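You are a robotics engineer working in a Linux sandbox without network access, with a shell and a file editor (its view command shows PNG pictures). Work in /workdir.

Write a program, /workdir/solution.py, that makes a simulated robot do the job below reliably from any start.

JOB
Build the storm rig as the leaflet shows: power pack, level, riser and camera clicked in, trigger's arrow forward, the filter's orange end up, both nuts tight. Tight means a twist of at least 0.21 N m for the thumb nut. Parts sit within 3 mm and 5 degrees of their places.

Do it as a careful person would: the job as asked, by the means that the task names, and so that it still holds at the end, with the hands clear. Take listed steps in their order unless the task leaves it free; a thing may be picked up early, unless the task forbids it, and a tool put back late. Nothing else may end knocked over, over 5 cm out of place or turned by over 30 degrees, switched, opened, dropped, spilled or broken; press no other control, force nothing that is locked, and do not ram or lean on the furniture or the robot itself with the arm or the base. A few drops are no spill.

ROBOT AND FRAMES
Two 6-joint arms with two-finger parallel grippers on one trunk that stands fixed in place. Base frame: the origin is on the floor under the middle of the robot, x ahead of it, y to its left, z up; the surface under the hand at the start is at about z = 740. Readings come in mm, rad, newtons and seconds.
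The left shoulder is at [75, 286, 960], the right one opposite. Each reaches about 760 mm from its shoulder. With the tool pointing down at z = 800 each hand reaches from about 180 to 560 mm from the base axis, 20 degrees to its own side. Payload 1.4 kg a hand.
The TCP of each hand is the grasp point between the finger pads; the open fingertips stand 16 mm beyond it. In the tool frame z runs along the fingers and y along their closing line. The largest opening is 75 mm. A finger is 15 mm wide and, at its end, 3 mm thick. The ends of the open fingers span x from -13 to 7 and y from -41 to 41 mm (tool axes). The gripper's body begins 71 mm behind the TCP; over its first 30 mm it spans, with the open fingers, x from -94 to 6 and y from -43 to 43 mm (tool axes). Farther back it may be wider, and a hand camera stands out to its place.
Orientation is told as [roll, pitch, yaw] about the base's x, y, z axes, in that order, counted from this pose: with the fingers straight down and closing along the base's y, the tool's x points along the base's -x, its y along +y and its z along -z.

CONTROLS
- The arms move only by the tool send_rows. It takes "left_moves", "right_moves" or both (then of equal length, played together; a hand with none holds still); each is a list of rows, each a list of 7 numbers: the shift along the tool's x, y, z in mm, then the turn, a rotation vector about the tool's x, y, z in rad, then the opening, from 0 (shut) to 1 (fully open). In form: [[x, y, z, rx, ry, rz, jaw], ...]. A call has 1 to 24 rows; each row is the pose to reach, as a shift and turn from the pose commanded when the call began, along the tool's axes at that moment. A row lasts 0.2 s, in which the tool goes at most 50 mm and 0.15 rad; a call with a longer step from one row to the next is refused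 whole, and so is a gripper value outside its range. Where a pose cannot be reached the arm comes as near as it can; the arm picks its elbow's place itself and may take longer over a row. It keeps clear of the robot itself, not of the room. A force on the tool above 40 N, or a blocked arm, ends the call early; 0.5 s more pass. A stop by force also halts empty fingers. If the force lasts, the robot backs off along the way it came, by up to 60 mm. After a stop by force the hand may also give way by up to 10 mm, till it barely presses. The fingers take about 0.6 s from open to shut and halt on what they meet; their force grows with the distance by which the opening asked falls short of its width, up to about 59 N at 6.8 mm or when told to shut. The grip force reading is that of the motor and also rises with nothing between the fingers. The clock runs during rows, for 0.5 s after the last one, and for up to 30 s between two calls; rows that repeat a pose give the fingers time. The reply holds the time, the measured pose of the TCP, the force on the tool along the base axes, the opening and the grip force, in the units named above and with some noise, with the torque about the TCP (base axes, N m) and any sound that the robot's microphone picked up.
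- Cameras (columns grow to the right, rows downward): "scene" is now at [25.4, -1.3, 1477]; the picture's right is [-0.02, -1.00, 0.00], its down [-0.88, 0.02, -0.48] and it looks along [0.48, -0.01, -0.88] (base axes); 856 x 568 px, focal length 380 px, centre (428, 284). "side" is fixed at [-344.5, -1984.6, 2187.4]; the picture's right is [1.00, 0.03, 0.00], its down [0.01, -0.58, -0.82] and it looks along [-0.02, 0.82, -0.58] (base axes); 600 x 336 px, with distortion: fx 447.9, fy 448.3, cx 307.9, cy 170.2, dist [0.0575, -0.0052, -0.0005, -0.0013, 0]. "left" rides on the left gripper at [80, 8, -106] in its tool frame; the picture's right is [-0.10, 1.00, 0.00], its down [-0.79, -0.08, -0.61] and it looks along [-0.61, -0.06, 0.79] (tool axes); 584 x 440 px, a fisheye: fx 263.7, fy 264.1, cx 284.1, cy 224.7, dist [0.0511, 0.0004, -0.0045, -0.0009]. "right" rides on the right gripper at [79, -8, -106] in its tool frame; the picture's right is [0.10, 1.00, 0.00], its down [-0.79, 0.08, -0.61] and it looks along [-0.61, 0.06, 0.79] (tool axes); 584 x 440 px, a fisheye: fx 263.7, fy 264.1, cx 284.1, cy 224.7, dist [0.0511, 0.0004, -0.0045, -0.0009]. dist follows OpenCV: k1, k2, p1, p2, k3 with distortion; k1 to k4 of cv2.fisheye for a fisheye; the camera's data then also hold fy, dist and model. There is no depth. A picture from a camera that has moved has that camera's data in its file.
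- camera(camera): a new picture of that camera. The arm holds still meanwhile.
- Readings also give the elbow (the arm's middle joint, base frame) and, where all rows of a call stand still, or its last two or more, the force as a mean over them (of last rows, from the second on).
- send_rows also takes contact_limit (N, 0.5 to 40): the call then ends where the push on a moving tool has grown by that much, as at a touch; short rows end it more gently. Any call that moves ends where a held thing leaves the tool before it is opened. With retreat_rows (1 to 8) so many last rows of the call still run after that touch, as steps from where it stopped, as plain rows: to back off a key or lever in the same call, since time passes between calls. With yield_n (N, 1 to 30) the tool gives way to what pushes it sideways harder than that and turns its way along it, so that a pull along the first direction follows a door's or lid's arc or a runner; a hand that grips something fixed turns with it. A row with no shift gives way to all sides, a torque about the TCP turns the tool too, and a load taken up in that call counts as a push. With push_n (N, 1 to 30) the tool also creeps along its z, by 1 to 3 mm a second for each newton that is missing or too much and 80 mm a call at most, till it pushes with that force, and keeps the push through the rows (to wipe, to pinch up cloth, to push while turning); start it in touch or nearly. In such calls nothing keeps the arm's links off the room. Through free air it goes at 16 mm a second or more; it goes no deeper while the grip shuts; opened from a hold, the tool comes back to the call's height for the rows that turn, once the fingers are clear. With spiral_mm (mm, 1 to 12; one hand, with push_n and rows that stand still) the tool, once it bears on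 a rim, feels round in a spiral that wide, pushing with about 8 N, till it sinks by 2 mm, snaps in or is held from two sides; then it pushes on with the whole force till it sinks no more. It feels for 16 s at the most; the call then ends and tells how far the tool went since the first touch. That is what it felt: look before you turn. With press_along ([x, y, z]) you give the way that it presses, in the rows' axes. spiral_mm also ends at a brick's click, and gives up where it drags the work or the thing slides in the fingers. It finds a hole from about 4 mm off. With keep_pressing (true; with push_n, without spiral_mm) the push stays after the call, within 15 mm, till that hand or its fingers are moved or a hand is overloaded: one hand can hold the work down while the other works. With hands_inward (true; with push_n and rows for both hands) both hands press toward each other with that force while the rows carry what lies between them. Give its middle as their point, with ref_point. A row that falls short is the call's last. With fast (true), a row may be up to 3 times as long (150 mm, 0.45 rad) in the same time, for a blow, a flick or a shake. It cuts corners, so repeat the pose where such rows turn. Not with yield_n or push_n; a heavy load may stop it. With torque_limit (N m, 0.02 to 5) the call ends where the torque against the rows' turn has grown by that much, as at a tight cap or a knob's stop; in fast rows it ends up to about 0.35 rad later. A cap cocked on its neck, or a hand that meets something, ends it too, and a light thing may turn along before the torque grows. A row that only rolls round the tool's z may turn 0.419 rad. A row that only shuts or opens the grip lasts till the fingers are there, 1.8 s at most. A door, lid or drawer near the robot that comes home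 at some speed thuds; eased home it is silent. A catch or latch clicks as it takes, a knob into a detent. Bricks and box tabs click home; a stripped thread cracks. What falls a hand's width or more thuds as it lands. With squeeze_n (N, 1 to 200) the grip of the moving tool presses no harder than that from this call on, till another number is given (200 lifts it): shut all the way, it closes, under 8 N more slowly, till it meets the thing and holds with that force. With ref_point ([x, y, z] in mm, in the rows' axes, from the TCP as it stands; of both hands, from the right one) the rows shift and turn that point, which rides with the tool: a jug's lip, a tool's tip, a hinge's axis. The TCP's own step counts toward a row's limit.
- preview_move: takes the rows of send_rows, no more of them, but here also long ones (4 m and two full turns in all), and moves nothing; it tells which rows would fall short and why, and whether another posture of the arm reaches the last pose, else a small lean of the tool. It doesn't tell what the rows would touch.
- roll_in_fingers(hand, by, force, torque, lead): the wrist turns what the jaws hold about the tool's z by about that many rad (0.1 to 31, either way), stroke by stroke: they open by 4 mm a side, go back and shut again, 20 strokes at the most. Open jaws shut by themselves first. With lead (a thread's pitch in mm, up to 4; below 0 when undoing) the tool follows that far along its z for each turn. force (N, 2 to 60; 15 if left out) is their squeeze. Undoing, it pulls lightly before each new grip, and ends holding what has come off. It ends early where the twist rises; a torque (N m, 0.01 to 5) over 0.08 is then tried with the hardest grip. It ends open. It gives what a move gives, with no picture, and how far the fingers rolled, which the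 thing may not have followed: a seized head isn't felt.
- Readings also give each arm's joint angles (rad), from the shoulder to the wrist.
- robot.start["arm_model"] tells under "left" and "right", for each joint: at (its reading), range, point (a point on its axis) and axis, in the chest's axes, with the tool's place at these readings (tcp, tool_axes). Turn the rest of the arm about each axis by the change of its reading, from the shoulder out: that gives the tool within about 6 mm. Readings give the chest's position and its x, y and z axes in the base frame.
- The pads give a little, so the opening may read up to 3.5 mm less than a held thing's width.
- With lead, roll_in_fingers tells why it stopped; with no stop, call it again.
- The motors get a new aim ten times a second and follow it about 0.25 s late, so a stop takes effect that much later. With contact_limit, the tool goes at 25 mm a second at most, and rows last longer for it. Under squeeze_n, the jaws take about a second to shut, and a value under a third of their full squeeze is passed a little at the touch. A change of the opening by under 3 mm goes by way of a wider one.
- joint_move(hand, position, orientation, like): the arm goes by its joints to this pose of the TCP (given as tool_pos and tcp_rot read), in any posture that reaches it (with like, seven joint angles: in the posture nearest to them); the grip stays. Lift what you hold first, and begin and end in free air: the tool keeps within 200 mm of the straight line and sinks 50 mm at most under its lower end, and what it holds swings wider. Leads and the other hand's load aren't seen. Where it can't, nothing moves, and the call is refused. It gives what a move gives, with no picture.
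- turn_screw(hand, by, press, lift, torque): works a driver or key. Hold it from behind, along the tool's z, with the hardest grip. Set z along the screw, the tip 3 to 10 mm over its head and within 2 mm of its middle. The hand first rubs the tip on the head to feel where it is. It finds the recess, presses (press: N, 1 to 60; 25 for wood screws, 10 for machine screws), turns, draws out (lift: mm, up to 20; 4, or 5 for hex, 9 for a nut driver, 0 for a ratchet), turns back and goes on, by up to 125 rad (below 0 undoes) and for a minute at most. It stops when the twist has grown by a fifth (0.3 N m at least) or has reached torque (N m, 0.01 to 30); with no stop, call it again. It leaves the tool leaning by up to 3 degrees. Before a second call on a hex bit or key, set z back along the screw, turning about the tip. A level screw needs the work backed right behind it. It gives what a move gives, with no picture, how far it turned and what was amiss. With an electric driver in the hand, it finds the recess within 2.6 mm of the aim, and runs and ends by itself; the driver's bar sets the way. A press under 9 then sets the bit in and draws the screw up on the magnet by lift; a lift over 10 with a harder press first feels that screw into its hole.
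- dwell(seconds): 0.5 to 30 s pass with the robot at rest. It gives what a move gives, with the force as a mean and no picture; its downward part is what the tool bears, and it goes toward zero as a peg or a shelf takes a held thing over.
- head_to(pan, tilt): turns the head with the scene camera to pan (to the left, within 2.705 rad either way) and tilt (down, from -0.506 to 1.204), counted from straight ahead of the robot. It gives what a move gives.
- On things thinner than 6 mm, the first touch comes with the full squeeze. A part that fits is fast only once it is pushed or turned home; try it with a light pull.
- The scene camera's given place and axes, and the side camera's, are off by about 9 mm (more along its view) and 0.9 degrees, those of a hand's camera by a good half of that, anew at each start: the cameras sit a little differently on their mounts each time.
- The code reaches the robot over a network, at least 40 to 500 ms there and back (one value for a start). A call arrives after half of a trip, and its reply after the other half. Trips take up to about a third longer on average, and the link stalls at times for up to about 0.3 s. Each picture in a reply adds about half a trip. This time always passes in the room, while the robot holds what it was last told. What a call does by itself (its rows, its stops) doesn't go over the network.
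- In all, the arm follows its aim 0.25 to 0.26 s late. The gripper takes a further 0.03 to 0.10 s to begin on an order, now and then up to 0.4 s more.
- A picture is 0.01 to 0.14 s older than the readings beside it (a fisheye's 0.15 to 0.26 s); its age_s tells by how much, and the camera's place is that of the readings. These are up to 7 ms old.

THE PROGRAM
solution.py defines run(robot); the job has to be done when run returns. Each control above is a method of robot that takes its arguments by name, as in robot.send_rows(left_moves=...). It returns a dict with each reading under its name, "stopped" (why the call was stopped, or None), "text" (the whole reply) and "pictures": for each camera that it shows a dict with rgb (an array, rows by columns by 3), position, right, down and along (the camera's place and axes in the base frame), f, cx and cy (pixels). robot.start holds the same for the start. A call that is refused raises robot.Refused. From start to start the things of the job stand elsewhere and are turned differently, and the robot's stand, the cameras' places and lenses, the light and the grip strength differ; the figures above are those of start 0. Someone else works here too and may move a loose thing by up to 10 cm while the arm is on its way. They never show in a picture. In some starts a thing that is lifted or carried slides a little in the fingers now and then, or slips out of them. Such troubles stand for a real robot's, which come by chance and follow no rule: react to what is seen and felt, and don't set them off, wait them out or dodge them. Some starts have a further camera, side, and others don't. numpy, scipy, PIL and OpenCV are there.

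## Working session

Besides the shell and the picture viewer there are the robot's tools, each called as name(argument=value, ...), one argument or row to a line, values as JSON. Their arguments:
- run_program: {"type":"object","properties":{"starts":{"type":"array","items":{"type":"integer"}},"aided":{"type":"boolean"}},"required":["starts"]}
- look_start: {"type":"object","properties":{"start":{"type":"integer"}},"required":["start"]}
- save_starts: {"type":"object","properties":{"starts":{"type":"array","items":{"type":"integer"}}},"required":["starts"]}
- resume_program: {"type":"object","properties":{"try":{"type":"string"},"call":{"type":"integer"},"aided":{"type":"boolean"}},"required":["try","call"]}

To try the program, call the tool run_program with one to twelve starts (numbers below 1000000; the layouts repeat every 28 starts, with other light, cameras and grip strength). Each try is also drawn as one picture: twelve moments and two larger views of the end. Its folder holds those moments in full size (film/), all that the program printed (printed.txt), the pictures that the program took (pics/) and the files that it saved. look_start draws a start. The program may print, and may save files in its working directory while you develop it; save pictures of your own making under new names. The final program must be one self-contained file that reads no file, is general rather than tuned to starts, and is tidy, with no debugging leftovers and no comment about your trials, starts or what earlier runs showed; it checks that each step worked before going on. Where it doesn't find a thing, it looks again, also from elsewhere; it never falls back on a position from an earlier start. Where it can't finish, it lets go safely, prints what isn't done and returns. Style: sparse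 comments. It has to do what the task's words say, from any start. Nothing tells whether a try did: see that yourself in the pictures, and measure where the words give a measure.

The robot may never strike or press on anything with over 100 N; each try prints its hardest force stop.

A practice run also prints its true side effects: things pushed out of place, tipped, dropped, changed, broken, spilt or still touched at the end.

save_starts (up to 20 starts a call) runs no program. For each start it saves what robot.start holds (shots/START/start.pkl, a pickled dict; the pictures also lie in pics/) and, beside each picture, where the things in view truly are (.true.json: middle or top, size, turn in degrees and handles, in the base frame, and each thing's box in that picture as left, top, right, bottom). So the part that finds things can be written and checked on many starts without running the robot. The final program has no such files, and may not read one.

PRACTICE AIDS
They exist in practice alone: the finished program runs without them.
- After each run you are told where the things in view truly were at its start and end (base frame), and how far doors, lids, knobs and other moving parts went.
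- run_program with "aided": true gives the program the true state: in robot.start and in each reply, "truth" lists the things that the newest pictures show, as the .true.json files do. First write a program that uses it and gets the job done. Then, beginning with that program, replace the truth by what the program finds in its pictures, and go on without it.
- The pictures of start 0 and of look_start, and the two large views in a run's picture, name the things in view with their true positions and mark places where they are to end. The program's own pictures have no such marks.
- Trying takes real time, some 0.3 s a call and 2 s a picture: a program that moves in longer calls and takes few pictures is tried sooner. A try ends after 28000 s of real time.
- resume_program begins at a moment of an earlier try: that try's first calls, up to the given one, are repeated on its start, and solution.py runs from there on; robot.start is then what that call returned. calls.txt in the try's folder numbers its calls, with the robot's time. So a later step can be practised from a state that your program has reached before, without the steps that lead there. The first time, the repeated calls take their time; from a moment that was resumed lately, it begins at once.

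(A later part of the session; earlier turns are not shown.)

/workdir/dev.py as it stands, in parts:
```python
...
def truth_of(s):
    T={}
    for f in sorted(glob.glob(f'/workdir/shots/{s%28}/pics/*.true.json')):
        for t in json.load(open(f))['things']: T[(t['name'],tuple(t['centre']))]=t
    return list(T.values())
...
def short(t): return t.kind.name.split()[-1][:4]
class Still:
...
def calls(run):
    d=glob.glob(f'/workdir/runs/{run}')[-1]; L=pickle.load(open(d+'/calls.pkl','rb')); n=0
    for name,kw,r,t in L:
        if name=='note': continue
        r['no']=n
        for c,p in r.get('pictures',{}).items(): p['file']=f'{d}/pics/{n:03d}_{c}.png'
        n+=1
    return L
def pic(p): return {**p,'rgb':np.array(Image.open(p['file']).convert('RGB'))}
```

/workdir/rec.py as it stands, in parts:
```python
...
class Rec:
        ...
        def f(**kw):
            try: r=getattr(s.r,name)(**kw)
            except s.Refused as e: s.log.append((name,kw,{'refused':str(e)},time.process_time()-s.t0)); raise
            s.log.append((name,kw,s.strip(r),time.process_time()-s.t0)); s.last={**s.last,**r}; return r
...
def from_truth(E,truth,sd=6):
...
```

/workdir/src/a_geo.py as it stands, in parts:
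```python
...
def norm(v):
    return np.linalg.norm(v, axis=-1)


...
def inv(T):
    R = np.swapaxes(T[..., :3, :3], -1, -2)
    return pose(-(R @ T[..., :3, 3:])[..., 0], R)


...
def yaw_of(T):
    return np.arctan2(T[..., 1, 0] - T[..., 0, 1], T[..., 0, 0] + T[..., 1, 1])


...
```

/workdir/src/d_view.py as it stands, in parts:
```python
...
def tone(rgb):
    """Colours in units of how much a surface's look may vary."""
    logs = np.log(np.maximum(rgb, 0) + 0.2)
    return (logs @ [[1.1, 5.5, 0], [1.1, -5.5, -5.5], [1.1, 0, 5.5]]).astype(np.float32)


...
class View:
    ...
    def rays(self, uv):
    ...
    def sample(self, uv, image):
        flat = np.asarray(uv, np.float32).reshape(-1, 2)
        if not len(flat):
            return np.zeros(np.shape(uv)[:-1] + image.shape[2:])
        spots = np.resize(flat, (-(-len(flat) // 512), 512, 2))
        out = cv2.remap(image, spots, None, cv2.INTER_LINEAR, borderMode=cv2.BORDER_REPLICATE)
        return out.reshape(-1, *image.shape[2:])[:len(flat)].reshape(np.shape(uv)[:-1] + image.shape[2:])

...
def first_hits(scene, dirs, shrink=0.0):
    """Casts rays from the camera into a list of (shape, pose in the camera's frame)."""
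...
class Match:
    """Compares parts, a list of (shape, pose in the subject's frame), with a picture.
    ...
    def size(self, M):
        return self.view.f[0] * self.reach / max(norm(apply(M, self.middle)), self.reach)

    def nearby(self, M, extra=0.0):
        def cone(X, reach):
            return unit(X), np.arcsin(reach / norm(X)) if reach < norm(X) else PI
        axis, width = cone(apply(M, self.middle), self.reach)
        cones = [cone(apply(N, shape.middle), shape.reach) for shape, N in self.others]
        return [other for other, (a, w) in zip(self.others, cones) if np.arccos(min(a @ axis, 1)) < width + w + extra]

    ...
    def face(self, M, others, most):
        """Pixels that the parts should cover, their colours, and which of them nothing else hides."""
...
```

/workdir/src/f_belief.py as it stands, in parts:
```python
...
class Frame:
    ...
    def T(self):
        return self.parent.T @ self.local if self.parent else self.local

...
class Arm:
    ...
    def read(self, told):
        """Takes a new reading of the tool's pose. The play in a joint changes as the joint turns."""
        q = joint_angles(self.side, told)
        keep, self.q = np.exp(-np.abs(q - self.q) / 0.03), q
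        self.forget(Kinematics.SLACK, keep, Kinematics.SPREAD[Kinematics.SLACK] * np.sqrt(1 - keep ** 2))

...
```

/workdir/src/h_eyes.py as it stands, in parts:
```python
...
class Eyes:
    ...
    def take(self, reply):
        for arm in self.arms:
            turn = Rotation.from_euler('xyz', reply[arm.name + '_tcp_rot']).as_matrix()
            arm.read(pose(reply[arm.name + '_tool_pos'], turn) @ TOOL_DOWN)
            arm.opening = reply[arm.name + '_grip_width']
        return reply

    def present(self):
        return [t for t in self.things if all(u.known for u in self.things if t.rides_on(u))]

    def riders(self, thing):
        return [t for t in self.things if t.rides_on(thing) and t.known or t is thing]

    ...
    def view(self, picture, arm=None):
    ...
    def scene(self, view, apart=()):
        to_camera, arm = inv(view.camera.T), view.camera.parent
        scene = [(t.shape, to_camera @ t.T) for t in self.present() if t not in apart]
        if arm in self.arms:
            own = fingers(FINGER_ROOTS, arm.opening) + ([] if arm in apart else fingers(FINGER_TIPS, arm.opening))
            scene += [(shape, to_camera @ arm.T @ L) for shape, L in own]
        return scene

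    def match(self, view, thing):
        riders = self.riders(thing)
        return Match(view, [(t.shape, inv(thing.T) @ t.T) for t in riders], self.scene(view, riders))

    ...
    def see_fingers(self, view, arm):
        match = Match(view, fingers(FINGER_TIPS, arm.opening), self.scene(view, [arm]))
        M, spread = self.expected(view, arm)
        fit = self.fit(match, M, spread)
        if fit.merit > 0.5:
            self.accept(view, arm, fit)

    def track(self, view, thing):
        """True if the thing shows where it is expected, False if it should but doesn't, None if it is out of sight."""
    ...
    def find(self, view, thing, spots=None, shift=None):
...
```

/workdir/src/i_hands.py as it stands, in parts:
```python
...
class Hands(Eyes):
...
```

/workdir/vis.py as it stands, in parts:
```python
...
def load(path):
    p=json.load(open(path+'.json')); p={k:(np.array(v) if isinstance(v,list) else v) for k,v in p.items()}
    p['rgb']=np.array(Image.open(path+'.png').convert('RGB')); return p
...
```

run_program(
  starts=[30,31,32,34,35,36,45,47,50,52,54,55],
  aided=true,
)

```text
start 30: the program ran to its end; ended at 78 s after 29 calls; force stops 0; side effects: none; picture: runs/014_start30/film.png
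truly, at the start (base frame, mm): ground plate middle [451.0, -120.0, 760.0], turned -92.0 degrees; lightning trigger middle [565.0, -499.0, 755.0], turned -53.0 degrees; filter holder middle [300.0, -514.0, 781.0], turned -95.0 degrees; square dark filter middle [464.0, -480.0, 782.0], turned -90.0 degrees; tall graduated filter middle [505.0, -480.0, 795.0], turned -90.0 degrees; round weight middle [623.0, 326.0, 748.0], turned -108.0 degrees; round weight middle [578.0, 85.0, 748.0], turned -102.0 degrees; roof post middle [555.0, 320.0, 847.0], turned -90.0 degrees; roof post middle [555.0, 250.0, 847.0], turned -90.0 degrees; rain roof middle [404.0, 210.0, 752.0], turned -60.0 degrees; camera riser middle [386.0, -382.0, 766.0], turned -161.0 degrees; power pack middle [644.0, -53.0, 760.0], turned 130.0 degrees; bubble level middle [316.0, -249.0, 750.0], turned -36.0 degrees; silver camera middle [603.0, -373.0, 788.0], turned -179.0 degrees; thumb nut middle [297.0, -189.0, 747.0], turned -122.0 degrees; thumb nut middle [251.0, -43.0, 747.0], turned -95.0 degrees
truly, at the end (base frame, mm): ground plate middle [451.0, -120.0, 760.0], turned -92.0 degrees; lightning trigger middle [565.0, -499.0, 755.0], turned -53.0 degrees; filter holder middle [300.0, -514.0, 781.0], turned -95.0 degrees; square dark filter middle [464.0, -480.0, 782.0], turned -90.0 degrees; tall graduated filter middle [505.0, -480.0, 795.0], turned -90.0 degrees; round weight middle [623.0, 326.0, 748.0], turned -108.0 degrees; round weight middle [578.0, 85.0, 748.0], turned -102.0 degrees; roof post middle [555.0, 320.0, 847.0], turned -90.0 degrees; roof post middle [555.0, 250.0, 847.0], turned -90.0 degrees; rain roof middle [404.0, 210.0, 752.0], turned -60.0 degrees; camera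 riser middle [386.0, -382.0, 766.0], turned -161.0 degrees; power pack middle [644.0, -53.0, 760.0], turned 130.0 degrees; bubble level middle [316.0, -249.0, 750.0], turned -36.0 degrees; silver camera middle [603.0, -373.0, 788.0], turned -179.0 degrees; thumb nut middle [297.0, -189.0, 747.0], turned -122.0 degrees; thumb nut middle [251.0, -43.0, 747.0], turned -95.0 degrees
cpu 4

start 31: the program ran to its end; ended at 69 s after 26 calls; force stops 0; side effects: none; picture: runs/014_start31/film.png
truly, at the start (base frame, mm): ground plate middle [440.0, -218.0, 760.0], turned -84.0 degrees; lightning trigger middle [566.0, -577.0, 755.0], turned -156.0 degrees; filter holder middle [357.0, -552.0, 781.0], turned 119.0 degrees; square dark filter middle [464.0, -580.0, 782.0], turned -90.0 degrees; tall graduated filter middle [505.0, -580.0, 795.0], turned -90.0 degrees; round weight middle [523.0, 27.0, 748.0], turned 12.0 degrees; round weight middle [728.0, 122.0, 748.0], turned 169.0 degrees; roof post middle [555.0, 220.0, 847.0], turned -90.0 degrees; roof post middle [555.0, 150.0, 847.0], turned -90.0 degrees; rain roof middle [374.0, 52.0, 752.0], turned -88.0 degrees; camera riser middle [409.0, -438.0, 766.0], turned 84.0 degrees; power pack middle [604.0, -215.0, 760.0], turned 89.0 degrees; bubble level middle [584.0, -329.0, 750.0], turned -57.0 degrees; silver camera middle [528.0, -426.0, 788.0], turned 5.0 degrees; thumb nut middle [298.0, -143.0, 747.0], turned -142.0 degrees; thumb nut middle [292.0, -413.0, 747.0], turned -113.0 degrees
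truly, at the end (base frame, mm): ground plate middle [440.0, -218.0, 760.0], turned -84.0 degrees; lightning trigger middle [566.0, -577.0, 755.0], turned -156.0 degrees; filter holder middle [357.0, -552.0, 781.0], turned 119.0 degrees; square dark filter middle [464.0, -580.0, 782.0], turned -90.0 degrees; tall graduated filter middle [505.0, -580.0, 795.0], turned -90.0 degrees; round weight middle [523.0, 27.0, 748.0], turned 12.0 degrees; round weight middle [728.0, 122.0, 748.0], turned 169.0 degrees; roof post middle [555.0, 220.0, 847.0], turned -90.0 degrees; roof post middle [555.0, 150.0, 847.0], turned -90.0 degrees; rain roof middle [374.0, 52.0, 752.0], turned -88.0 degrees; camera riser middle [409.0, -438.0, 766.0], turned 84.0 degrees; power pack middle [604.0, -215.0, 760.0], turned 89.0 degrees; bubble level middle [584.0, -329.0, 750.0], turned -57.0 degrees; silver camera middle [528.0, -426.0, 788.0], turned 5.0 degrees; thumb nut middle [298.0, -143.0, 747.0], turned -142.0 degrees; thumb nut middle [292.0, -413.0, 747.0], turned -113.0 degrees
no view round weight
cpu 4

start 32: the program ran to its end; ended at 73 s after 27 calls; force stops 0; side effects: none; picture: runs/014_start32/film.png
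truly, at the start (base frame, mm): ground plate middle [421.0, -38.0, 760.0], turned -91.0 degrees; lightning trigger middle [536.0, -469.0, 755.0], turned -86.0 degrees; filter holder middle [293.0, -495.0, 781.0], turned 84.0 degrees; square dark filter middle [414.0, -430.0, 782.0], turned -90.0 degrees; tall graduated filter middle [455.0, -430.0, 795.0], turned -90.0 degrees; round weight middle [642.0, 254.0, 748.0], turned 2.0 degrees; round weight middle [598.0, 72.0, 748.0], turned 15.0 degrees; roof post middle [505.0, 370.0, 847.0], turned -90.0 degrees; roof post middle [505.0, 300.0, 847.0], turned -90.0 degrees; rain roof middle [345.0, 228.0, 752.0], turned -162.0 degrees; camera riser middle [365.0, -282.0, 766.0], turned 7.0 degrees; power pack middle [594.0, -152.0, 760.0], turned -178.0 degrees; bubble level middle [265.0, -35.0, 750.0], turned 102.0 degrees; silver camera middle [495.0, -298.0, 788.0], turned -71.0 degrees; thumb nut middle [259.0, 22.0, 747.0], turned -121.0 degrees; thumb nut middle [585.0, -39.0, 747.0], turned -63.0 degrees
truly, at the end (base frame, mm): ground plate middle [421.0, -38.0, 760.0], turned -91.0 degrees; lightning trigger middle [536.0, -469.0, 755.0], turned -86.0 degrees; filter holder middle [293.0, -495.0, 781.0], turned 84.0 degrees; square dark filter middle [414.0, -430.0, 782.0], turned -90.0 degrees; tall graduated filter middle [455.0, -430.0, 795.0], turned -90.0 degrees; round weight middle [642.0, 254.0, 748.0], turned 2.0 degrees; round weight middle [598.0, 72.0, 748.0], turned 15.0 degrees; roof post middle [505.0, 370.0, 847.0], turned -90.0 degrees; roof post middle [505.0, 300.0, 847.0], turned -90.0 degrees; rain roof middle [345.0, 228.0, 752.0], turned -162.0 degrees; camera riser middle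 [365.0, -282.0, 766.0], turned 7.0 degrees; power pack middle [594.0, -152.0, 760.0], turned -178.0 degrees; bubble level middle [265.0, -35.0, 750.0], turned 102.0 degrees; silver camera middle [495.0, -298.0, 788.0], turned -71.0 degrees; thumb nut middle [259.0, 22.0, 747.0], turned -121.0 degrees; thumb nut middle [585.0, -39.0, 747.0], turned -63.0 degrees
cpu 3

start 34: the program ran to its end; ended at 64 s after 26 calls; force stops 0; side effects: none; picture: runs/014_start34/film.png
truly, at the start (base frame, mm): ground plate middle [518.0, -23.0, 760.0], turned -115.0 degrees; lightning trigger middle [330.0, -255.0, 755.0], turned 34.0 degrees; filter holder middle [552.0, -481.0, 781.0], turned 0.0 degrees; square dark filter middle [464.0, -380.0, 782.0], turned -90.0 degrees; tall graduated filter middle [505.0, -380.0, 795.0], turned -90.0 degrees; round weight middle [669.0, 264.0, 748.0], turned 43.0 degrees; round weight middle [674.0, 426.0, 748.0], turned 68.0 degrees; roof post middle [555.0, 420.0, 847.0], turned -90.0 degrees; roof post middle [555.0, 350.0, 847.0], turned -90.0 degrees; rain roof middle [412.0, 362.0, 752.0], turned -72.0 degrees; camera riser middle [324.0, -351.0, 766.0], turned -84.0 degrees; power pack middle [593.0, -344.0, 760.0], turned 106.0 degrees; bubble level middle [332.0, -119.0, 750.0], turned 54.0 degrees; silver camera middle [460.0, -258.0, 788.0], turned 9.0 degrees; thumb nut middle [324.0, -174.0, 747.0], turned -109.0 degrees; thumb nut middle [350.0, -11.0, 747.0], turned 38.0 degrees
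truly, at the end (base frame, mm): ground plate middle [518.0, -23.0, 760.0], turned -115.0 degrees; lightning trigger middle [330.0, -255.0, 755.0], turned 34.0 degrees; filter holder middle [552.0, -481.0, 781.0], turned 0.0 degrees; square dark filter middle [464.0, -380.0, 782.0], turned -90.0 degrees; tall graduated filter middle [505.0, -380.0, 795.0], turned -90.0 degrees; round weight middle [669.0, 264.0, 748.0], turned 43.0 degrees; round weight middle [674.0, 426.0, 748.0], turned 68.0 degrees; roof post middle [555.0, 420.0, 847.0], turned -90.0 degrees; roof post middle [555.0, 350.0, 847.0], turned -90.0 degrees; rain roof middle [412.0, 362.0, 752.0], turned -72.0 degrees; camera riser middle [324.0, -351.0, 766.0], turned -84.0 degrees; power pack middle [593.0, -344.0, 760.0], turned 106.0 degrees; bubble level middle [332.0, -119.0, 750.0], turned 54.0 degrees; silver camera middle [460.0, -258.0, 788.0], turned 9.0 degrees; thumb nut middle [324.0, -174.0, 747.0], turned -109.0 degrees; thumb nut middle [350.0, -11.0, 747.0], turned 38.0 degrees
cpu 3

start 35: the program ran to its end; ended at 61 s after 26 calls; force stops 0; side effects: none; picture: runs/014_start35/film.png
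truly, at the start (base frame, mm): ground plate middle [456.0, -106.0, 760.0], turned -90.0 degrees; lightning trigger middle [423.0, -471.0, 755.0], turned 146.0 degrees; filter holder middle [352.0, -522.0, 781.0], turned 89.0 degrees; square dark filter middle [514.0, -480.0, 782.0], turned -90.0 degrees; tall graduated filter middle [555.0, -480.0, 795.0], turned -90.0 degrees; round weight middle [619.0, 13.0, 748.0], turned -158.0 degrees; round weight middle [521.0, 352.0, 748.0], turned -175.0 degrees; roof post middle [605.0, 320.0, 847.0], turned -90.0 degrees; roof post middle [605.0, 250.0, 847.0], turned -90.0 degrees; rain roof middle [441.0, 174.0, 752.0], turned 103.0 degrees; camera riser middle [418.0, -309.0, 766.0], turned -50.0 degrees; power pack middle [668.0, -203.0, 760.0], turned 51.0 degrees; bubble level middle [504.0, -283.0, 750.0], turned 36.0 degrees; silver camera middle [645.0, -434.0, 788.0], turned 105.0 degrees; thumb nut middle [625.0, -123.0, 747.0], turned 12.0 degrees; thumb nut middle [313.0, -213.0, 747.0], turned 112.0 degrees
truly, at the end (base frame, mm): ground plate middle [456.0, -106.0, 760.0], turned -90.0 degrees; lightning trigger middle [423.0, -471.0, 755.0], turned 146.0 degrees; filter holder middle [352.0, -522.0, 781.0], turned 89.0 degrees; square dark filter middle [514.0, -480.0, 782.0], turned -90.0 degrees; tall graduated filter middle [555.0, -480.0, 795.0], turned -90.0 degrees; round weight middle [619.0, 13.0, 748.0], turned -158.0 degrees; round weight middle [521.0, 352.0, 748.0], turned -175.0 degrees; roof post middle [605.0, 320.0, 847.0], turned -90.0 degrees; roof post middle [605.0, 250.0, 847.0], turned -90.0 degrees; rain roof middle [441.0, 174.0, 752.0], turned 103.0 degrees; camera riser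 middle [418.0, -309.0, 766.0], turned -50.0 degrees; power pack middle [668.0, -203.0, 760.0], turned 51.0 degrees; bubble level middle [504.0, -283.0, 750.0], turned 36.0 degrees; silver camera middle [645.0, -434.0, 788.0], turned 105.0 degrees; thumb nut middle [625.0, -123.0, 747.0], turned 12.0 degrees; thumb nut middle [313.0, -213.0, 747.0], turned 112.0 degrees
cpu 2

start 36: the program ran to its end; ended at 63 s after 26 calls; force stops 0; side effects: none; picture: runs/014_start36/film.png
truly, at the start (base frame, mm): ground plate middle [355.0, -50.0, 760.0], turned -90.0 degrees; lightning trigger middle [503.0, -526.0, 755.0], turned -151.0 degrees; filter holder middle [301.0, -458.0, 781.0], turned -92.0 degrees; square dark filter middle [364.0, -430.0, 782.0], turned -90.0 degrees; tall graduated filter middle [405.0, -430.0, 795.0], turned -90.0 degrees; round weight middle [546.0, 243.0, 748.0], turned -28.0 degrees; round weight middle [360.0, 150.0, 748.0], turned 81.0 degrees; roof post middle [455.0, 370.0, 847.0], turned -90.0 degrees; roof post middle [455.0, 300.0, 847.0], turned -90.0 degrees; rain roof middle [279.0, 349.0, 752.0], turned -87.0 degrees; camera riser middle [258.0, -271.0, 766.0], turned -44.0 degrees; power pack middle [518.0, -301.0, 760.0], turned 100.0 degrees; bubble level middle [195.0, -58.0, 750.0], turned 150.0 degrees; silver camera middle [400.0, -279.0, 788.0], turned 26.0 degrees; thumb nut middle [217.0, 51.0, 747.0], turned 173.0 degrees; thumb nut middle [481.0, 42.0, 747.0], turned 0.0 degrees
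truly, at the end (base frame, mm): ground plate middle [355.0, -50.0, 760.0], turned -90.0 degrees; lightning trigger middle [503.0, -526.0, 755.0], turned -151.0 degrees; filter holder middle [301.0, -458.0, 781.0], turned -92.0 degrees; square dark filter middle [364.0, -430.0, 782.0], turned -90.0 degrees; tall graduated filter middle [405.0, -430.0, 795.0], turned -90.0 degrees; round weight middle [546.0, 243.0, 748.0], turned -28.0 degrees; round weight middle [360.0, 150.0, 748.0], turned 81.0 degrees; roof post middle [455.0, 370.0, 847.0], turned -90.0 degrees; roof post middle [455.0, 300.0, 847.0], turned -90.0 degrees; rain roof middle [279.0, 349.0, 752.0], turned -87.0 degrees; camera riser middle [258.0, -271.0, 766.0], turned -44.0 degrees; power pack middle [518.0, -301.0, 760.0], turned 100.0 degrees; bubble level middle [195.0, -58.0, 750.0], turned 150.0 degrees; silver camera middle [400.0, -279.0, 788.0], turned 26.0 degrees; thumb nut middle [217.0, 51.0, 747.0], turned 173.0 degrees; thumb nut middle [481.0, 42.0, 747.0], turned 0.0 degrees
cpu 3

start 45: the program ran to its end; ended at 62 s after 27 calls; force stops 0; side effects: none; picture: runs/014_start45/film.png
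truly, at the start (base frame, mm): ground plate middle [463.0, -132.0, 760.0], turned -98.0 degrees; lightning trigger middle [362.0, -385.0, 755.0], turned 22.0 degrees; filter holder middle [698.0, -578.0, 781.0], turned -67.0 degrees; square dark filter middle [514.0, -530.0, 782.0], turned -90.0 degrees; tall graduated filter middle [555.0, -530.0, 795.0], turned -90.0 degrees; round weight middle [656.0, -65.0, 748.0], turned -161.0 degrees; round weight middle [611.0, 63.0, 748.0], turned 27.0 degrees; roof post middle [605.0, 270.0, 847.0], turned -90.0 degrees; roof post middle [605.0, 200.0, 847.0], turned -90.0 degrees; rain roof middle [480.0, 274.0, 752.0], turned -97.0 degrees; camera riser middle [435.0, -566.0, 766.0], turned 177.0 degrees; power pack middle [654.0, -306.0, 760.0], turned -7.0 degrees; bubble level middle [408.0, -457.0, 750.0], turned -166.0 degrees; silver camera middle [510.0, -372.0, 788.0], turned 85.0 degrees; thumb nut middle [441.0, 63.0, 747.0], turned 176.0 degrees; thumb nut middle [328.0, -129.0, 747.0], turned 103.0 degrees
truly, at the end (base frame, mm): ground plate middle [463.0, -132.0, 760.0], turned -98.0 degrees; lightning trigger middle [362.0, -385.0, 755.0], turned 22.0 degrees; filter holder middle [698.0, -578.0, 781.0], turned -67.0 degrees; square dark filter middle [514.0, -530.0, 782.0], turned -90.0 degrees; tall graduated filter middle [555.0, -530.0, 795.0], turned -90.0 degrees; round weight middle [656.0, -65.0, 748.0], turned -161.0 degrees; round weight middle [611.0, 63.0, 748.0], turned 27.0 degrees; roof post middle [605.0, 270.0, 847.0], turned -90.0 degrees; roof post middle [605.0, 200.0, 847.0], turned -90.0 degrees; rain roof middle [480.0, 274.0, 752.0], turned -97.0 degrees; camera riser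 middle [435.0, -566.0, 766.0], turned 177.0 degrees; power pack middle [654.0, -306.0, 760.0], turned -7.0 degrees; bubble level middle [408.0, -457.0, 750.0], turned -166.0 degrees; silver camera middle [510.0, -372.0, 788.0], turned 85.0 degrees; thumb nut middle [441.0, 63.0, 747.0], turned 176.0 degrees; thumb nut middle [328.0, -129.0, 747.0], turned 103.0 degrees
cpu 2

start 47: the program ran to its end; ended at 62 s after 26 calls; force stops 0; side effects: none; picture: runs/014_start47/film.png
truly, at the start (base frame, mm): ground plate middle [324.0, -294.0, 760.0], turned 93.0 degrees; lightning trigger middle [210.0, -803.0, 755.0], turned -42.0 degrees; filter holder middle [478.0, -659.0, 781.0], turned -32.0 degrees; square dark filter middle [364.0, -680.0, 782.0], turned -90.0 degrees; tall graduated filter middle [405.0, -680.0, 795.0], turned -90.0 degrees; round weight middle [492.0, -43.0, 748.0], turned -68.0 degrees; round weight middle [666.0, -89.0, 748.0], turned -91.0 degrees; roof post middle [455.0, 120.0, 847.0], turned -90.0 degrees; roof post middle [455.0, 50.0, 847.0], turned -90.0 degrees; rain roof middle [302.0, 97.0, 752.0], turned -76.0 degrees; camera riser middle [267.0, -507.0, 766.0], turned -107.0 degrees; power pack middle [555.0, -480.0, 760.0], turned -128.0 degrees; bubble level middle [496.0, -277.0, 750.0], turned -76.0 degrees; silver camera middle [398.0, -528.0, 788.0], turned -14.0 degrees; thumb nut middle [197.0, -393.0, 747.0], turned -2.0 degrees; thumb nut middle [564.0, -298.0, 747.0], turned -44.0 degrees
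truly, at the end (base frame, mm): ground plate middle [324.0, -294.0, 760.0], turned 93.0 degrees; lightning trigger middle [210.0, -803.0, 755.0], turned -42.0 degrees; filter holder middle [478.0, -659.0, 781.0], turned -32.0 degrees; square dark filter middle [364.0, -680.0, 782.0], turned -90.0 degrees; tall graduated filter middle [405.0, -680.0, 795.0], turned -90.0 degrees; round weight middle [492.0, -43.0, 748.0], turned -68.0 degrees; round weight middle [666.0, -89.0, 748.0], turned -91.0 degrees; roof post middle [455.0, 120.0, 847.0], turned -90.0 degrees; roof post middle [455.0, 50.0, 847.0], turned -90.0 degrees; rain roof middle [302.0, 97.0, 752.0], turned -76.0 degrees; camera riser middle [267.0, -507.0, 766.0], turned -107.0 degrees; power pack middle [555.0, -480.0, 760.0], turned -128.0 degrees; bubble level middle [496.0, -277.0, 750.0], turned -76.0 degrees; silver camera middle [398.0, -528.0, 788.0], turned -14.0 degrees; thumb nut middle [197.0, -393.0, 747.0], turned -2.0 degrees; thumb nut middle [564.0, -298.0, 747.0], turned -44.0 degrees
no view thumb nut
cpu 3

start 50: the program ran to its end; ended at 70 s after 26 calls; force stops 0; side effects: none; picture: runs/014_start50/film.png
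truly, at the start (base frame, mm): ground plate middle [427.0, -275.0, 760.0], turned -97.0 degrees; lightning trigger middle [332.0, -648.0, 755.0], turned -120.0 degrees; filter holder middle [544.0, -637.0, 781.0], turned 114.0 degrees; square dark filter middle [414.0, -630.0, 782.0], turned -90.0 degrees; tall graduated filter middle [455.0, -630.0, 795.0], turned -90.0 degrees; round weight middle [506.0, 25.0, 748.0], turned 151.0 degrees; round weight middle [610.0, 186.0, 748.0], turned 135.0 degrees; roof post middle [505.0, 170.0, 847.0], turned -90.0 degrees; roof post middle [505.0, 100.0, 847.0], turned -90.0 degrees; rain roof middle [331.0, 95.0, 752.0], turned -100.0 degrees; camera riser middle [544.0, -494.0, 766.0], turned 161.0 degrees; power pack middle [261.0, -239.0, 760.0], turned -137.0 degrees; bubble level middle [570.0, -326.0, 750.0], turned 149.0 degrees; silver camera middle [407.0, -507.0, 788.0], turned 15.0 degrees; thumb nut middle [564.0, -92.0, 747.0], turned -103.0 degrees; thumb nut middle [293.0, -155.0, 747.0], turned -102.0 degrees
truly, at the end (base frame, mm): ground plate middle [427.0, -275.0, 760.0], turned -97.0 degrees; lightning trigger middle [332.0, -648.0, 755.0], turned -120.0 degrees; filter holder middle [544.0, -637.0, 781.0], turned 114.0 degrees; square dark filter middle [414.0, -630.0, 782.0], turned -90.0 degrees; tall graduated filter middle [455.0, -630.0, 795.0], turned -90.0 degrees; round weight middle [506.0, 25.0, 748.0], turned 151.0 degrees; round weight middle [610.0, 186.0, 748.0], turned 135.0 degrees; roof post middle [505.0, 170.0, 847.0], turned -90.0 degrees; roof post middle [505.0, 100.0, 847.0], turned -90.0 degrees; rain roof middle [331.0, 95.0, 752.0], turned -100.0 degrees; camera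 riser middle [544.0, -494.0, 766.0], turned 161.0 degrees; power pack middle [261.0, -239.0, 760.0], turned -137.0 degrees; bubble level middle [570.0, -326.0, 750.0], turned 149.0 degrees; silver camera middle [407.0, -507.0, 788.0], turned 15.0 degrees; thumb nut middle [564.0, -92.0, 747.0], turned -103.0 degrees; thumb nut middle [293.0, -155.0, 747.0], turned -102.0 degrees
no view bubble level
cpu 6

start 52: the program ran to its end; ended at 62 s after 27 calls; force stops 0; side effects: none; picture: runs/014_start52/film.png
truly, at the start (base frame, mm): ground plate middle [419.0, -38.0, 760.0], turned -91.0 degrees; lightning trigger middle [388.0, -371.0, 755.0], turned -56.0 degrees; filter holder middle [377.0, -468.0, 781.0], turned -124.0 degrees; square dark filter middle [464.0, -430.0, 782.0], turned -90.0 degrees; tall graduated filter middle [505.0, -430.0, 795.0], turned -90.0 degrees; round weight middle [652.0, -49.0, 748.0], turned 64.0 degrees; round weight middle [712.0, 186.0, 748.0], turned -24.0 degrees; roof post middle [555.0, 370.0, 847.0], turned -90.0 degrees; roof post middle [555.0, 300.0, 847.0], turned -90.0 degrees; rain roof middle [381.0, 289.0, 752.0], turned 123.0 degrees; camera riser middle [403.0, -252.0, 766.0], turned 41.0 degrees; power pack middle [676.0, -391.0, 760.0], turned -2.0 degrees; bubble level middle [329.0, -213.0, 750.0], turned 72.0 degrees; silver camera middle [575.0, -268.0, 788.0], turned 35.0 degrees; thumb nut middle [370.0, 121.0, 747.0], turned -2.0 degrees; thumb nut middle [313.0, -418.0, 747.0], turned 180.0 degrees
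truly, at the end (base frame, mm): ground plate middle [419.0, -38.0, 760.0], turned -91.0 degrees; lightning trigger middle [388.0, -371.0, 755.0], turned -56.0 degrees; filter holder middle [377.0, -468.0, 781.0], turned -124.0 degrees; square dark filter middle [464.0, -430.0, 782.0], turned -90.0 degrees; tall graduated filter middle [505.0, -430.0, 795.0], turned -90.0 degrees; round weight middle [652.0, -49.0, 748.0], turned 64.0 degrees; round weight middle [712.0, 186.0, 748.0], turned -24.0 degrees; roof post middle [555.0, 370.0, 847.0], turned -90.0 degrees; roof post middle [555.0, 300.0, 847.0], turned -90.0 degrees; rain roof middle [381.0, 289.0, 752.0], turned 123.0 degrees; camera riser middle [403.0, -252.0, 766.0], turned 41.0 degrees; power pack middle [676.0, -391.0, 760.0], turned -2.0 degrees; bubble level middle [329.0, -213.0, 750.0], turned 72.0 degrees; silver camera middle [575.0, -268.0, 788.0], turned 35.0 degrees; thumb nut middle [370.0, 121.0, 747.0], turned -2.0 degrees; thumb nut middle [313.0, -418.0, 747.0], turned 180.0 degrees
cpu 2

start 54: the program ran to its end; ended at 72 s after 26 calls; force stops 0; side effects: none; picture: runs/014_start54/film.png
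truly, at the start (base frame, mm): ground plate middle [517.0, -157.0, 760.0], turned -87.0 degrees; lightning trigger middle [377.0, -445.0, 755.0], turned -172.0 degrees; filter holder middle [592.0, -645.0, 781.0], turned -134.0 degrees; square dark filter middle [514.0, -530.0, 782.0], turned -90.0 degrees; tall graduated filter middle [555.0, -530.0, 795.0], turned -90.0 degrees; round weight middle [710.0, 161.0, 748.0], turned 112.0 degrees; round weight middle [443.0, 41.0, 748.0], turned 129.0 degrees; roof post middle [605.0, 270.0, 847.0], turned -90.0 degrees; roof post middle [605.0, 200.0, 847.0], turned -90.0 degrees; rain roof middle [441.0, 216.0, 752.0], turned 28.0 degrees; camera riser middle [737.0, -513.0, 766.0], turned -23.0 degrees; power pack middle [370.0, -327.0, 760.0], turned -76.0 degrees; bubble level middle [340.0, 20.0, 750.0], turned 4.0 degrees; silver camera middle [548.0, -400.0, 788.0], turned -86.0 degrees; thumb nut middle [658.0, -51.0, 747.0], turned 44.0 degrees; thumb nut middle [361.0, -188.0, 747.0], turned 115.0 degrees
truly, at the end (base frame, mm): ground plate middle [517.0, -157.0, 760.0], turned -87.0 degrees; lightning trigger middle [377.0, -445.0, 755.0], turned -172.0 degrees; filter holder middle [592.0, -645.0, 781.0], turned -134.0 degrees; square dark filter middle [514.0, -530.0, 782.0], turned -90.0 degrees; tall graduated filter middle [555.0, -530.0, 795.0], turned -90.0 degrees; round weight middle [710.0, 161.0, 748.0], turned 112.0 degrees; round weight middle [443.0, 41.0, 748.0], turned 129.0 degrees; roof post middle [605.0, 270.0, 847.0], turned -90.0 degrees; roof post middle [605.0, 200.0, 847.0], turned -90.0 degrees; rain roof middle [441.0, 216.0, 752.0], turned 28.0 degrees; camera riser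 middle [737.0, -513.0, 766.0], turned -23.0 degrees; power pack middle [370.0, -327.0, 760.0], turned -76.0 degrees; bubble level middle [340.0, 20.0, 750.0], turned 4.0 degrees; silver camera middle [494.0, -362.0, 788.0], turned -87.0 degrees; thumb nut middle [658.0, -51.0, 747.0], turned 44.0 degrees; thumb nut middle [361.0, -188.0, 747.0], turned 115.0 degrees
cpu 2

start 55: the program ran to its end; ended at 67 s after 26 calls; force stops 0; side effects: none; picture: runs/014_start55/film.png
truly, at the start (base frame, mm): ground plate middle [539.0, -139.0, 760.0], turned -87.0 degrees; lightning trigger middle [369.0, -410.0, 755.0], turned 5.0 degrees; filter holder middle [548.0, -625.0, 781.0], turned -34.0 degrees; square dark filter middle [514.0, -530.0, 782.0], turned -90.0 degrees; tall graduated filter middle [555.0, -530.0, 795.0], turned -90.0 degrees; round weight middle [717.0, 287.0, 748.0], turned -22.0 degrees; round weight middle [546.0, 71.0, 748.0], turned 121.0 degrees; roof post middle [605.0, 270.0, 847.0], turned -90.0 degrees; roof post middle [605.0, 200.0, 847.0], turned -90.0 degrees; rain roof middle [460.0, 241.0, 752.0], turned -86.0 degrees; camera riser middle [452.0, -539.0, 766.0], turned 168.0 degrees; power pack middle [705.0, -255.0, 760.0], turned 129.0 degrees; bubble level middle [437.0, -350.0, 750.0], turned 146.0 degrees; silver camera middle [592.0, -367.0, 788.0], turned 87.0 degrees; thumb nut middle [378.0, -47.0, 747.0], turned 109.0 degrees; thumb nut middle [381.0, -259.0, 747.0], turned 101.0 degrees
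truly, at the end (base frame, mm): ground plate middle [539.0, -139.0, 760.0], turned -87.0 degrees; lightning trigger middle [369.0, -410.0, 755.0], turned 5.0 degrees; filter holder middle [548.0, -625.0, 781.0], turned -34.0 degrees; square dark filter middle [514.0, -530.0, 782.0], turned -90.0 degrees; tall graduated filter middle [555.0, -530.0, 795.0], turned -90.0 degrees; round weight middle [717.0, 287.0, 748.0], turned -22.0 degrees; round weight middle [546.0, 71.0, 748.0], turned 121.0 degrees; roof post middle [605.0, 270.0, 847.0], turned -90.0 degrees; roof post middle [605.0, 200.0, 847.0], turned -90.0 degrees; rain roof middle [460.0, 241.0, 752.0], turned -86.0 degrees; camera riser middle [452.0, -539.0, 766.0], turned 168.0 degrees; power pack middle [705.0, -255.0, 760.0], turned 129.0 degrees; bubble level middle [437.0, -350.0, 750.0], turned 146.0 degrees; silver camera middle [592.0, -367.0, 788.0], turned 87.0 degrees; thumb nut middle [378.0, -47.0, 747.0], turned 109.0 degrees; thumb nut middle [381.0, -259.0, 747.0], turned 101.0 degrees
cpu 3
```

```bash
cd /workdir && cat >> dev.py <<'E'
exec(open('/workdir/rec.py').read().split("KINDS=")[1].join(["KINDS=",""]))
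def start_of(L): return {**L[0][2],'pictures':{k:pic(p) for k,p in L[0][2]['pictures'].items()}}
def shots_of(E,L):
    for name,kw,r,t in L[1:]:
        if name=='note' or 'refused' in r: continue
        if 'left_tool_pos' in r: E.take(r)
        for c,p in r['pictures'].items():
            yield {a.name:a for a in E.arms}.get(c),pic(p),r
RUNS14=[f'014_start{s}' for s in (30,31,32,34,35,36,45,47,50,52,54,55)]
E
cat > tmp/col.py <<'E'
exec(open('dev.py').read())
stats={}; ims=[]
_l=likeness
def likeness(a,b): return _l(a*.5,b*.5)
for run in RUNS14[int(sys.argv[1])::2]:
    L=calls(run); E=Hands(Still(start_of(L))); from_truth(E,truth_of(int(run[9:])),1); E.table=np.array([[290.,-600],[800,350]]); o=[]
    for arm,p,r in shots_of(E,L):
        v=E.view(p,arm)
        if arm: E.see_fingers(v,arm)
        ts=sorted([t for t in E.present() if t.parent is None],key=lambda t:-E.match(v,t).size(inv(v.camera.T)@t.T))
        res={t:E.track(v,t) for t in ts if not arm or norm(t.T[:3,3]-v.camera.T[:3,3])<480}
        if not arm: E.find(v,E.things[2]); print(run,'leaflet',E.things[2].T[:2,3].round(),np.degrees(yaw_of(E.things[2].T)).round())
        o.append(f"{sum(x is True for x in res.values())}"+''.join('-'+short(t) for t,x in res.items() if x is False))
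        for t0,x in res.items():
          if x:
            for t in E.riders(t0):
                m=Match(v,[(t.shape,np.eye(4))],E.scene(v,[t])); M=inv(v.camera.T)@t.T
                uv,_,free=m.face(M,m.nearby(M),600); uv=uv[free]
                if not len(uv): continue
                _,_,c,n=first_hits([(t.shape,M)],v.rays(uv)); up=(n@v.camera.T[2,:3])>.7
                ok=np.all([(first_hits([(t.shape,M)],v.rays(uv+d))[2]==c).all(1) for d in ((1.2,0),(-1.2,0),(0,1.2),(0,-1.2))],0)
                px=v.sample(uv,v.rgb)
                for cc in np.unique(c,axis=0):
                    for u in (0,1):
                        k=(c==cc).all(1)&(up==u)&ok
                        if k.sum()>=3: stats.setdefault((t.kind.name,tuple(cc),u),[]).append(np.median(px[k],0))
    print(run,' '.join(o),flush=True)
pickle.dump(stats,open(f'tmp/col{sys.argv[1]}.pkl','wb'))
E
time (python tmp/col.py 0 > tmp/o1.txt 2>&1 & python tmp/col.py 1 > tmp/o2.txt 2>&1; wait); cat tmp/o1.txt tmp/o2.txt; python - <<'E'
exec(open('/workdir/dev.py').read())
S={}
for i in (0,1):
    for k,v in pickle.load(open(f'tmp/col{i}.pkl','rb')).items(): S.setdefault(k,[]).extend(v)
for k in sorted(S):
    a=np.array(S[k]); 
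    if len(a)>4: print(k[0][-8:],np.array(k[1]),'top' if k[2] else 'side',len(a),np.median(a,0),'sd',tone(a).std(0).round(1))
E
```

```text
Traceback (most recent call last):
  File "/workdir/tmp/col.py", line 7, in <module>
    for arm,p,r in shots_of(E,L):
                   ~~~~~~~~^^^^^
  File "<string>", line 73, in shots_of
  File "<string>", line 65, in pic
FileNotFoundError: [Errno 2] No such file or directory: '/workdir/runs/014_start30/pics/003_scene.png'
Traceback (most recent call last):
  File "/workdir/tmp/col.py", line 7, in <module>
    for arm,p,r in shots_of(E,L):
                   ~~~~~~~~^^^^^
  File "<string>", line 73, in shots_of
  File "<string>", line 65, in pic
FileNotFoundError: [Errno 2] No such file or directory: '/workdir/runs/014_start31/pics/004_scene.png'
real	0m0.827s
user	0m1.358s
sys	0m0.168s
Traceback (most recent call last):
  File "<stdin>", line 4, in <module>
FileNotFoundError: [Errno 2] No such file or directory: 'tmp/col0.pkl'
```

```bash
cd /workdir && ls runs/014_start30 runs/014_start30/pics | head -30; head -12 runs/014_start30/calls.txt | cut -c1-150
```

```text
runs/014_start30:
calls.pkl
calls.txt
film
film.png
pics
printed.txt
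solution.py

runs/014_start30/pics:
000_left.json
000_left.png
000_right.json
000_right.png
000_scene.json
000_scene.png
000_side.json
000_side.png
004_scene.json
004_scene.png
008_left.json
008_left.png
012_left.json
012_left.png
015_left.json
015_left.png
018_left.json
018_left.png
021_left.json
021_left.png
1 5.0 s send_rows
2 9.6 s send_rows
3 9.7 s camera
4 14.5 s send_rows
5 18.1 s send_rows
6 18.1 s camera
7 22.2 s send_rows
8 25.4 s send_rows
9 25.4 s camera
10 31.2 s send_rows
11 31.3 s camera
12 36.5 s send_rows
```

```bash
cd /workdir && python - <<'E'
s=open('dev.py').read()
s=s.replace("""        for c,p in r.get('pictures',{}).items(): p['file']=f'{d}/pics/{n:03d}_{c}.png'
""","""        for c,p in r.get('pictures',{}).items(): p['file']=F[c].pop(0) if F.get(c) else None
""").replace("n=0\n    for name,kw,r,t in L:","n=0\n    F={c:sorted(glob.glob(f'{d}/pics/*_{c}.png'),key=lambda f:int(f.split('/')[-1].split('_')[0])) for c in ('left','right','scene','side')}\n    for name,kw,r,t in L:")
open('dev.py','w').write(s)
E
cat > tmp/colshow.py <<'E'
exec(open('/workdir/dev.py').read())
S={}
for i in (0,1):
    for k,v in pickle.load(open(f'tmp/col{i}.pkl','rb')).items(): S.setdefault(k,[]).extend(v)
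for k in sorted(S):
    a=np.array(S[k]); 
    if len(a)>4: print(k[0][-8:],np.array(k[1]),'top' if k[2] else 'side',len(a),np.median(a,0),'sd',tone(a).std(0).round(1))
E
time (python tmp/col.py 0 > tmp/o1.txt 2>&1 & python tmp/col.py 1 > tmp/o2.txt 2>&1; wait); cat tmp/o1.txt tmp/o2.txt; python tmp/colshow.py
```

```text
014_start30 leaflet [ 726. -119.] -91.0
014_start30 13-leve 7 4 7 4 4-nut-leve 7 5 3 7 4-leaf
014_start32 leaflet [671. -54.] -91.0
014_start32 13-leve 7 5 6-leve 5 6 2-plat-pack-leve-nut-nut 1-plat-leaf-came-stan-hold-pack-weig-nut 1-plat-pack-nut-leve 1-came-trig 2-leaf-came-stan-rise-hold-trig-nut
014_start35 leaflet [753. -74.] -95.0
014_start35 14 6 6 4 5 5 6 8-rise 8 2 6
014_start45 leaflet [ 778. -172.] -88.0
014_start45 13-leve 7 3 8 4 7 8 4-leaf-leve 5 7 5
014_start50 leaflet [ 666. -204.] -90.0
014_start50 14 3-plat-pack-nut 3 4 8 7 6 7 3 5
014_start54 leaflet [ 747. -224.] -98.0
014_start54 14 7 6 8 3 6 7 5-stan 5 6 7-came
014_start31 leaflet [ 751. -258.] -92.0
014_start31 14 8 6 4 5 9 3-pack 6 4 5
014_start34 leaflet [ 702. -122.] -94.0
014_start34 14 1-plat-nut-leve-nut 2-weig 4 8 4 1-plat-came-rise-trig-nut-leve-nut 0-stan-came-hold-pack 1-came-stan-trig-nut-leve-nut 0-stan-came-rise-hold-trig-nut-leve 0-plat-came-rise-trig-pack-nut-leve-nut
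014_start36 leaflet [ 601. -153.] -99.0
014_start36 13-leve 5 3 6-leve 6 6 7 5 7-leve 5 4
014_start47 leaflet [ 634. -396.] -91.0
014_start47 13 6 7 3 6 8 7 10 6-leaf 8
014_start52 leaflet [ 720. -120.] -93.0
014_start52 14 4 4 4 7 4 6-leve 5 8 5 7
014_start55 leaflet [ 782. -128.] -93.0
014_start55 13-leve 5 2 5 5 4 7 6 6 5 6
le level [0.76 0.76 0.78] side 18 [0.42 0.42 0.43] sd [0.6 0.3 0.1]
le level [1. 1. 1.] side 46 [0.68 0.68 0.67] sd [0.3 0.  0.1]
le level [1. 1. 1.] top 28 [0.94 0.96 0.83] sd [0.3 0.1 0.3]
le level [1.05 1.2  0.4 ] top 46 [1.1  1.21 0.54] sd [0.2 0.  0.6]
ra riser [0.3  0.47 0.72] side 53 [0.22 0.32 0.48] sd [0.4 0.2 0.2]
ra riser [0.3  0.47 0.72] top 52 [0.35 0.54 0.79] sd [0.3 0.4 0.2]
ra riser [0.92 0.27 0.24] side 19 [0.69 0.26 0.25] sd [0.5 1.  0.2]
ra riser [0.92 0.27 0.24] top 19 [0.83 0.34 0.36] sd [0.4 0.7 0.2]
r holder [0.45 0.46 0.49] side 36 [0.34 0.35 0.37] sd [0.3 0.  0.1]
r holder [0.45 0.46 0.49] top 36 [0.54 0.55 0.57] sd [0.3 0.  0. ]
r holder [1.2  1.2  1.15] top 11 [1.4  1.4  1.39] sd [0.1 0.1 0.1]
er stand [1.2  1.2  1.15] side 45 [0.89 0.88 0.86] sd [0.4 0.  0. ]
er stand [1.2  1.2  1.15] top 45 [0.98 0.96 0.92] sd [0.3 0.  0. ]
nd plate [0.24 0.24 0.24] side 85 [0.19 0.15 0.07] sd [0.3 0.2 0.3]
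nd plate [0.24 0.24 0.24] top 78 [0.3  0.27 0.21] sd [0.3 0.2 0.4]
nd plate [1. 1. 1.] side 45 [0.75 0.62 0.33] sd [0.3 0.1 0.6]
nd plate [1.15 0.9  0.27] side 48 [0.74 0.58 0.22] sd [0.6 0.1 0.4]
nd plate [1.15 0.9  0.27] top 86 [1.13 0.91 0.3 ] sd [0.1 0.  0.5]
leaflet [1.2  1.2  1.15] side 37 [1.22 1.18 1.14] sd [0.3 0.1 0.1]
 trigger [0.24 0.24 0.24] side 20 [0.32 0.3  0.29] sd [0.5 0.4 0.2]
 trigger [0.24 0.24 0.24] top 20 [0.45 0.3  0.23] sd [0.4 0.7 0.6]
 trigger [1.1  0.52 0.22] side 38 [0.7  0.35 0.18] sd [0.3 0.2 0.3]
 trigger [1.1  0.52 0.22] top 38 [1.25 0.67 0.35] sd [0.2 0.2 0.4]
st stand [1.2  1.2  1.15] side 43 [0.95 0.94 0.9 ] sd [0.2 0.  0. ]
st stand [1.2  1.2  1.15] top 43 [1.06 1.05 1.01] sd [0.2 0.  0. ]
wer pack [0.24 0.24 0.24] side 55 [0.23 0.23 0.24] sd [0.3 0.  0.1]
wer pack [0.24 0.24 0.24] top 56 [0.37 0.4  0.38] sd [0.6 0.1 0.2]
wer pack [0.45 0.8  0.52] top 31 [0.46 0.82 0.55] sd [0.4 0.6 0.3]
ain roof [0.24 0.24 0.24] side 26 [0.16 0.16 0.16] sd [0.4 0.1 0.1]
ain roof [0.24 0.24 0.24] top 27 [0.3  0.29 0.31] sd [0.3 0.1 0.1]
ain roof [0.58 0.67 0.74] side 5 [0.54 0.61 0.65] sd [0.3 0.1 0.1]
ain roof [0.58 0.67 0.74] top 47 [0.55 0.64 0.7 ] sd [0.1 0.  0. ]
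oof post [0.76 0.76 0.78] side 82 [0.72 0.71 0.71] sd [0.2 0.  0.1]
oof post [0.76 0.76 0.78] top 27 [0.68 0.66 0.65] sd [0.2 0.1 0.1]
oof post [1. 1. 1.] side 60 [0.83 0.82 0.8 ] sd [1.2 0.1 0.1]
oof post [1. 1. 1.] top 24 [0.83 0.82 0.8 ] sd [0.1 0.  0.1]
d weight [0.15 0.15 0.15] top 42 [0.12 0.13 0.14] sd [0.4 0.1 0.1]
d weight [0.45 0.46 0.49] side 110 [0.29 0.3  0.31] sd [0.2 0.1 0.1]
d weight [0.45 0.46 0.49] top 113 [0.48 0.49 0.51] sd [0.1 0.  0. ]
r camera [0.24 0.24 0.24] side 60 [0.13 0.12 0.13] sd [0.3 0.1 0.1]
r camera [0.24 0.24 0.24] top 57 [0.23 0.22 0.23] sd [0.3 0.1 0.1]
r camera [0.55 0.6  0.6 ] side 35 [0.3  0.31 0.31] sd [0.6 0.2 0.3]
r camera [1. 1. 1.] side 60 [0.69 0.66 0.63] sd [0.2 0.1 0.2]
r camera [1. 1. 1.] top 60 [0.82 0.81 0.79] sd [0.4 0.1 0.1]
k filter [0.24 0.24 0.24] side 44 [0.19 0.19 0.19] sd [0.6 0.1 0.1]
k filter [0.24 0.24 0.24] top 22 [0.26 0.25 0.25] sd [1.1 0.1 0.1]
d filter [1. 1. 1.] side 43 [0.8  0.75 0.7 ] sd [0.3 0.4 0.4]
d filter [1.1  0.52 0.22] side 45 [0.64 0.29 0.13] sd [0.4 0.6 0.7]
d filter [1.1  0.52 0.22] top 15 [0.62 0.38 0.29] sd [0.3 0.4 0.4]
humb nut [0.3  0.08 0.06] top 55 [0.29 0.03 0.02] sd [0.4 0.9 0.2]
humb nut [0.92 0.27 0.24] side 94 [0.56 0.22 0.2 ] sd [0.4 0.4 0.1]
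humb nut [0.92 0.27 0.24] top 100 [1.01 0.38 0.35] sd [0.4 0.7 0.1]
real	0m37.953s
user	1m12.156s
sys	0m0.542s
```

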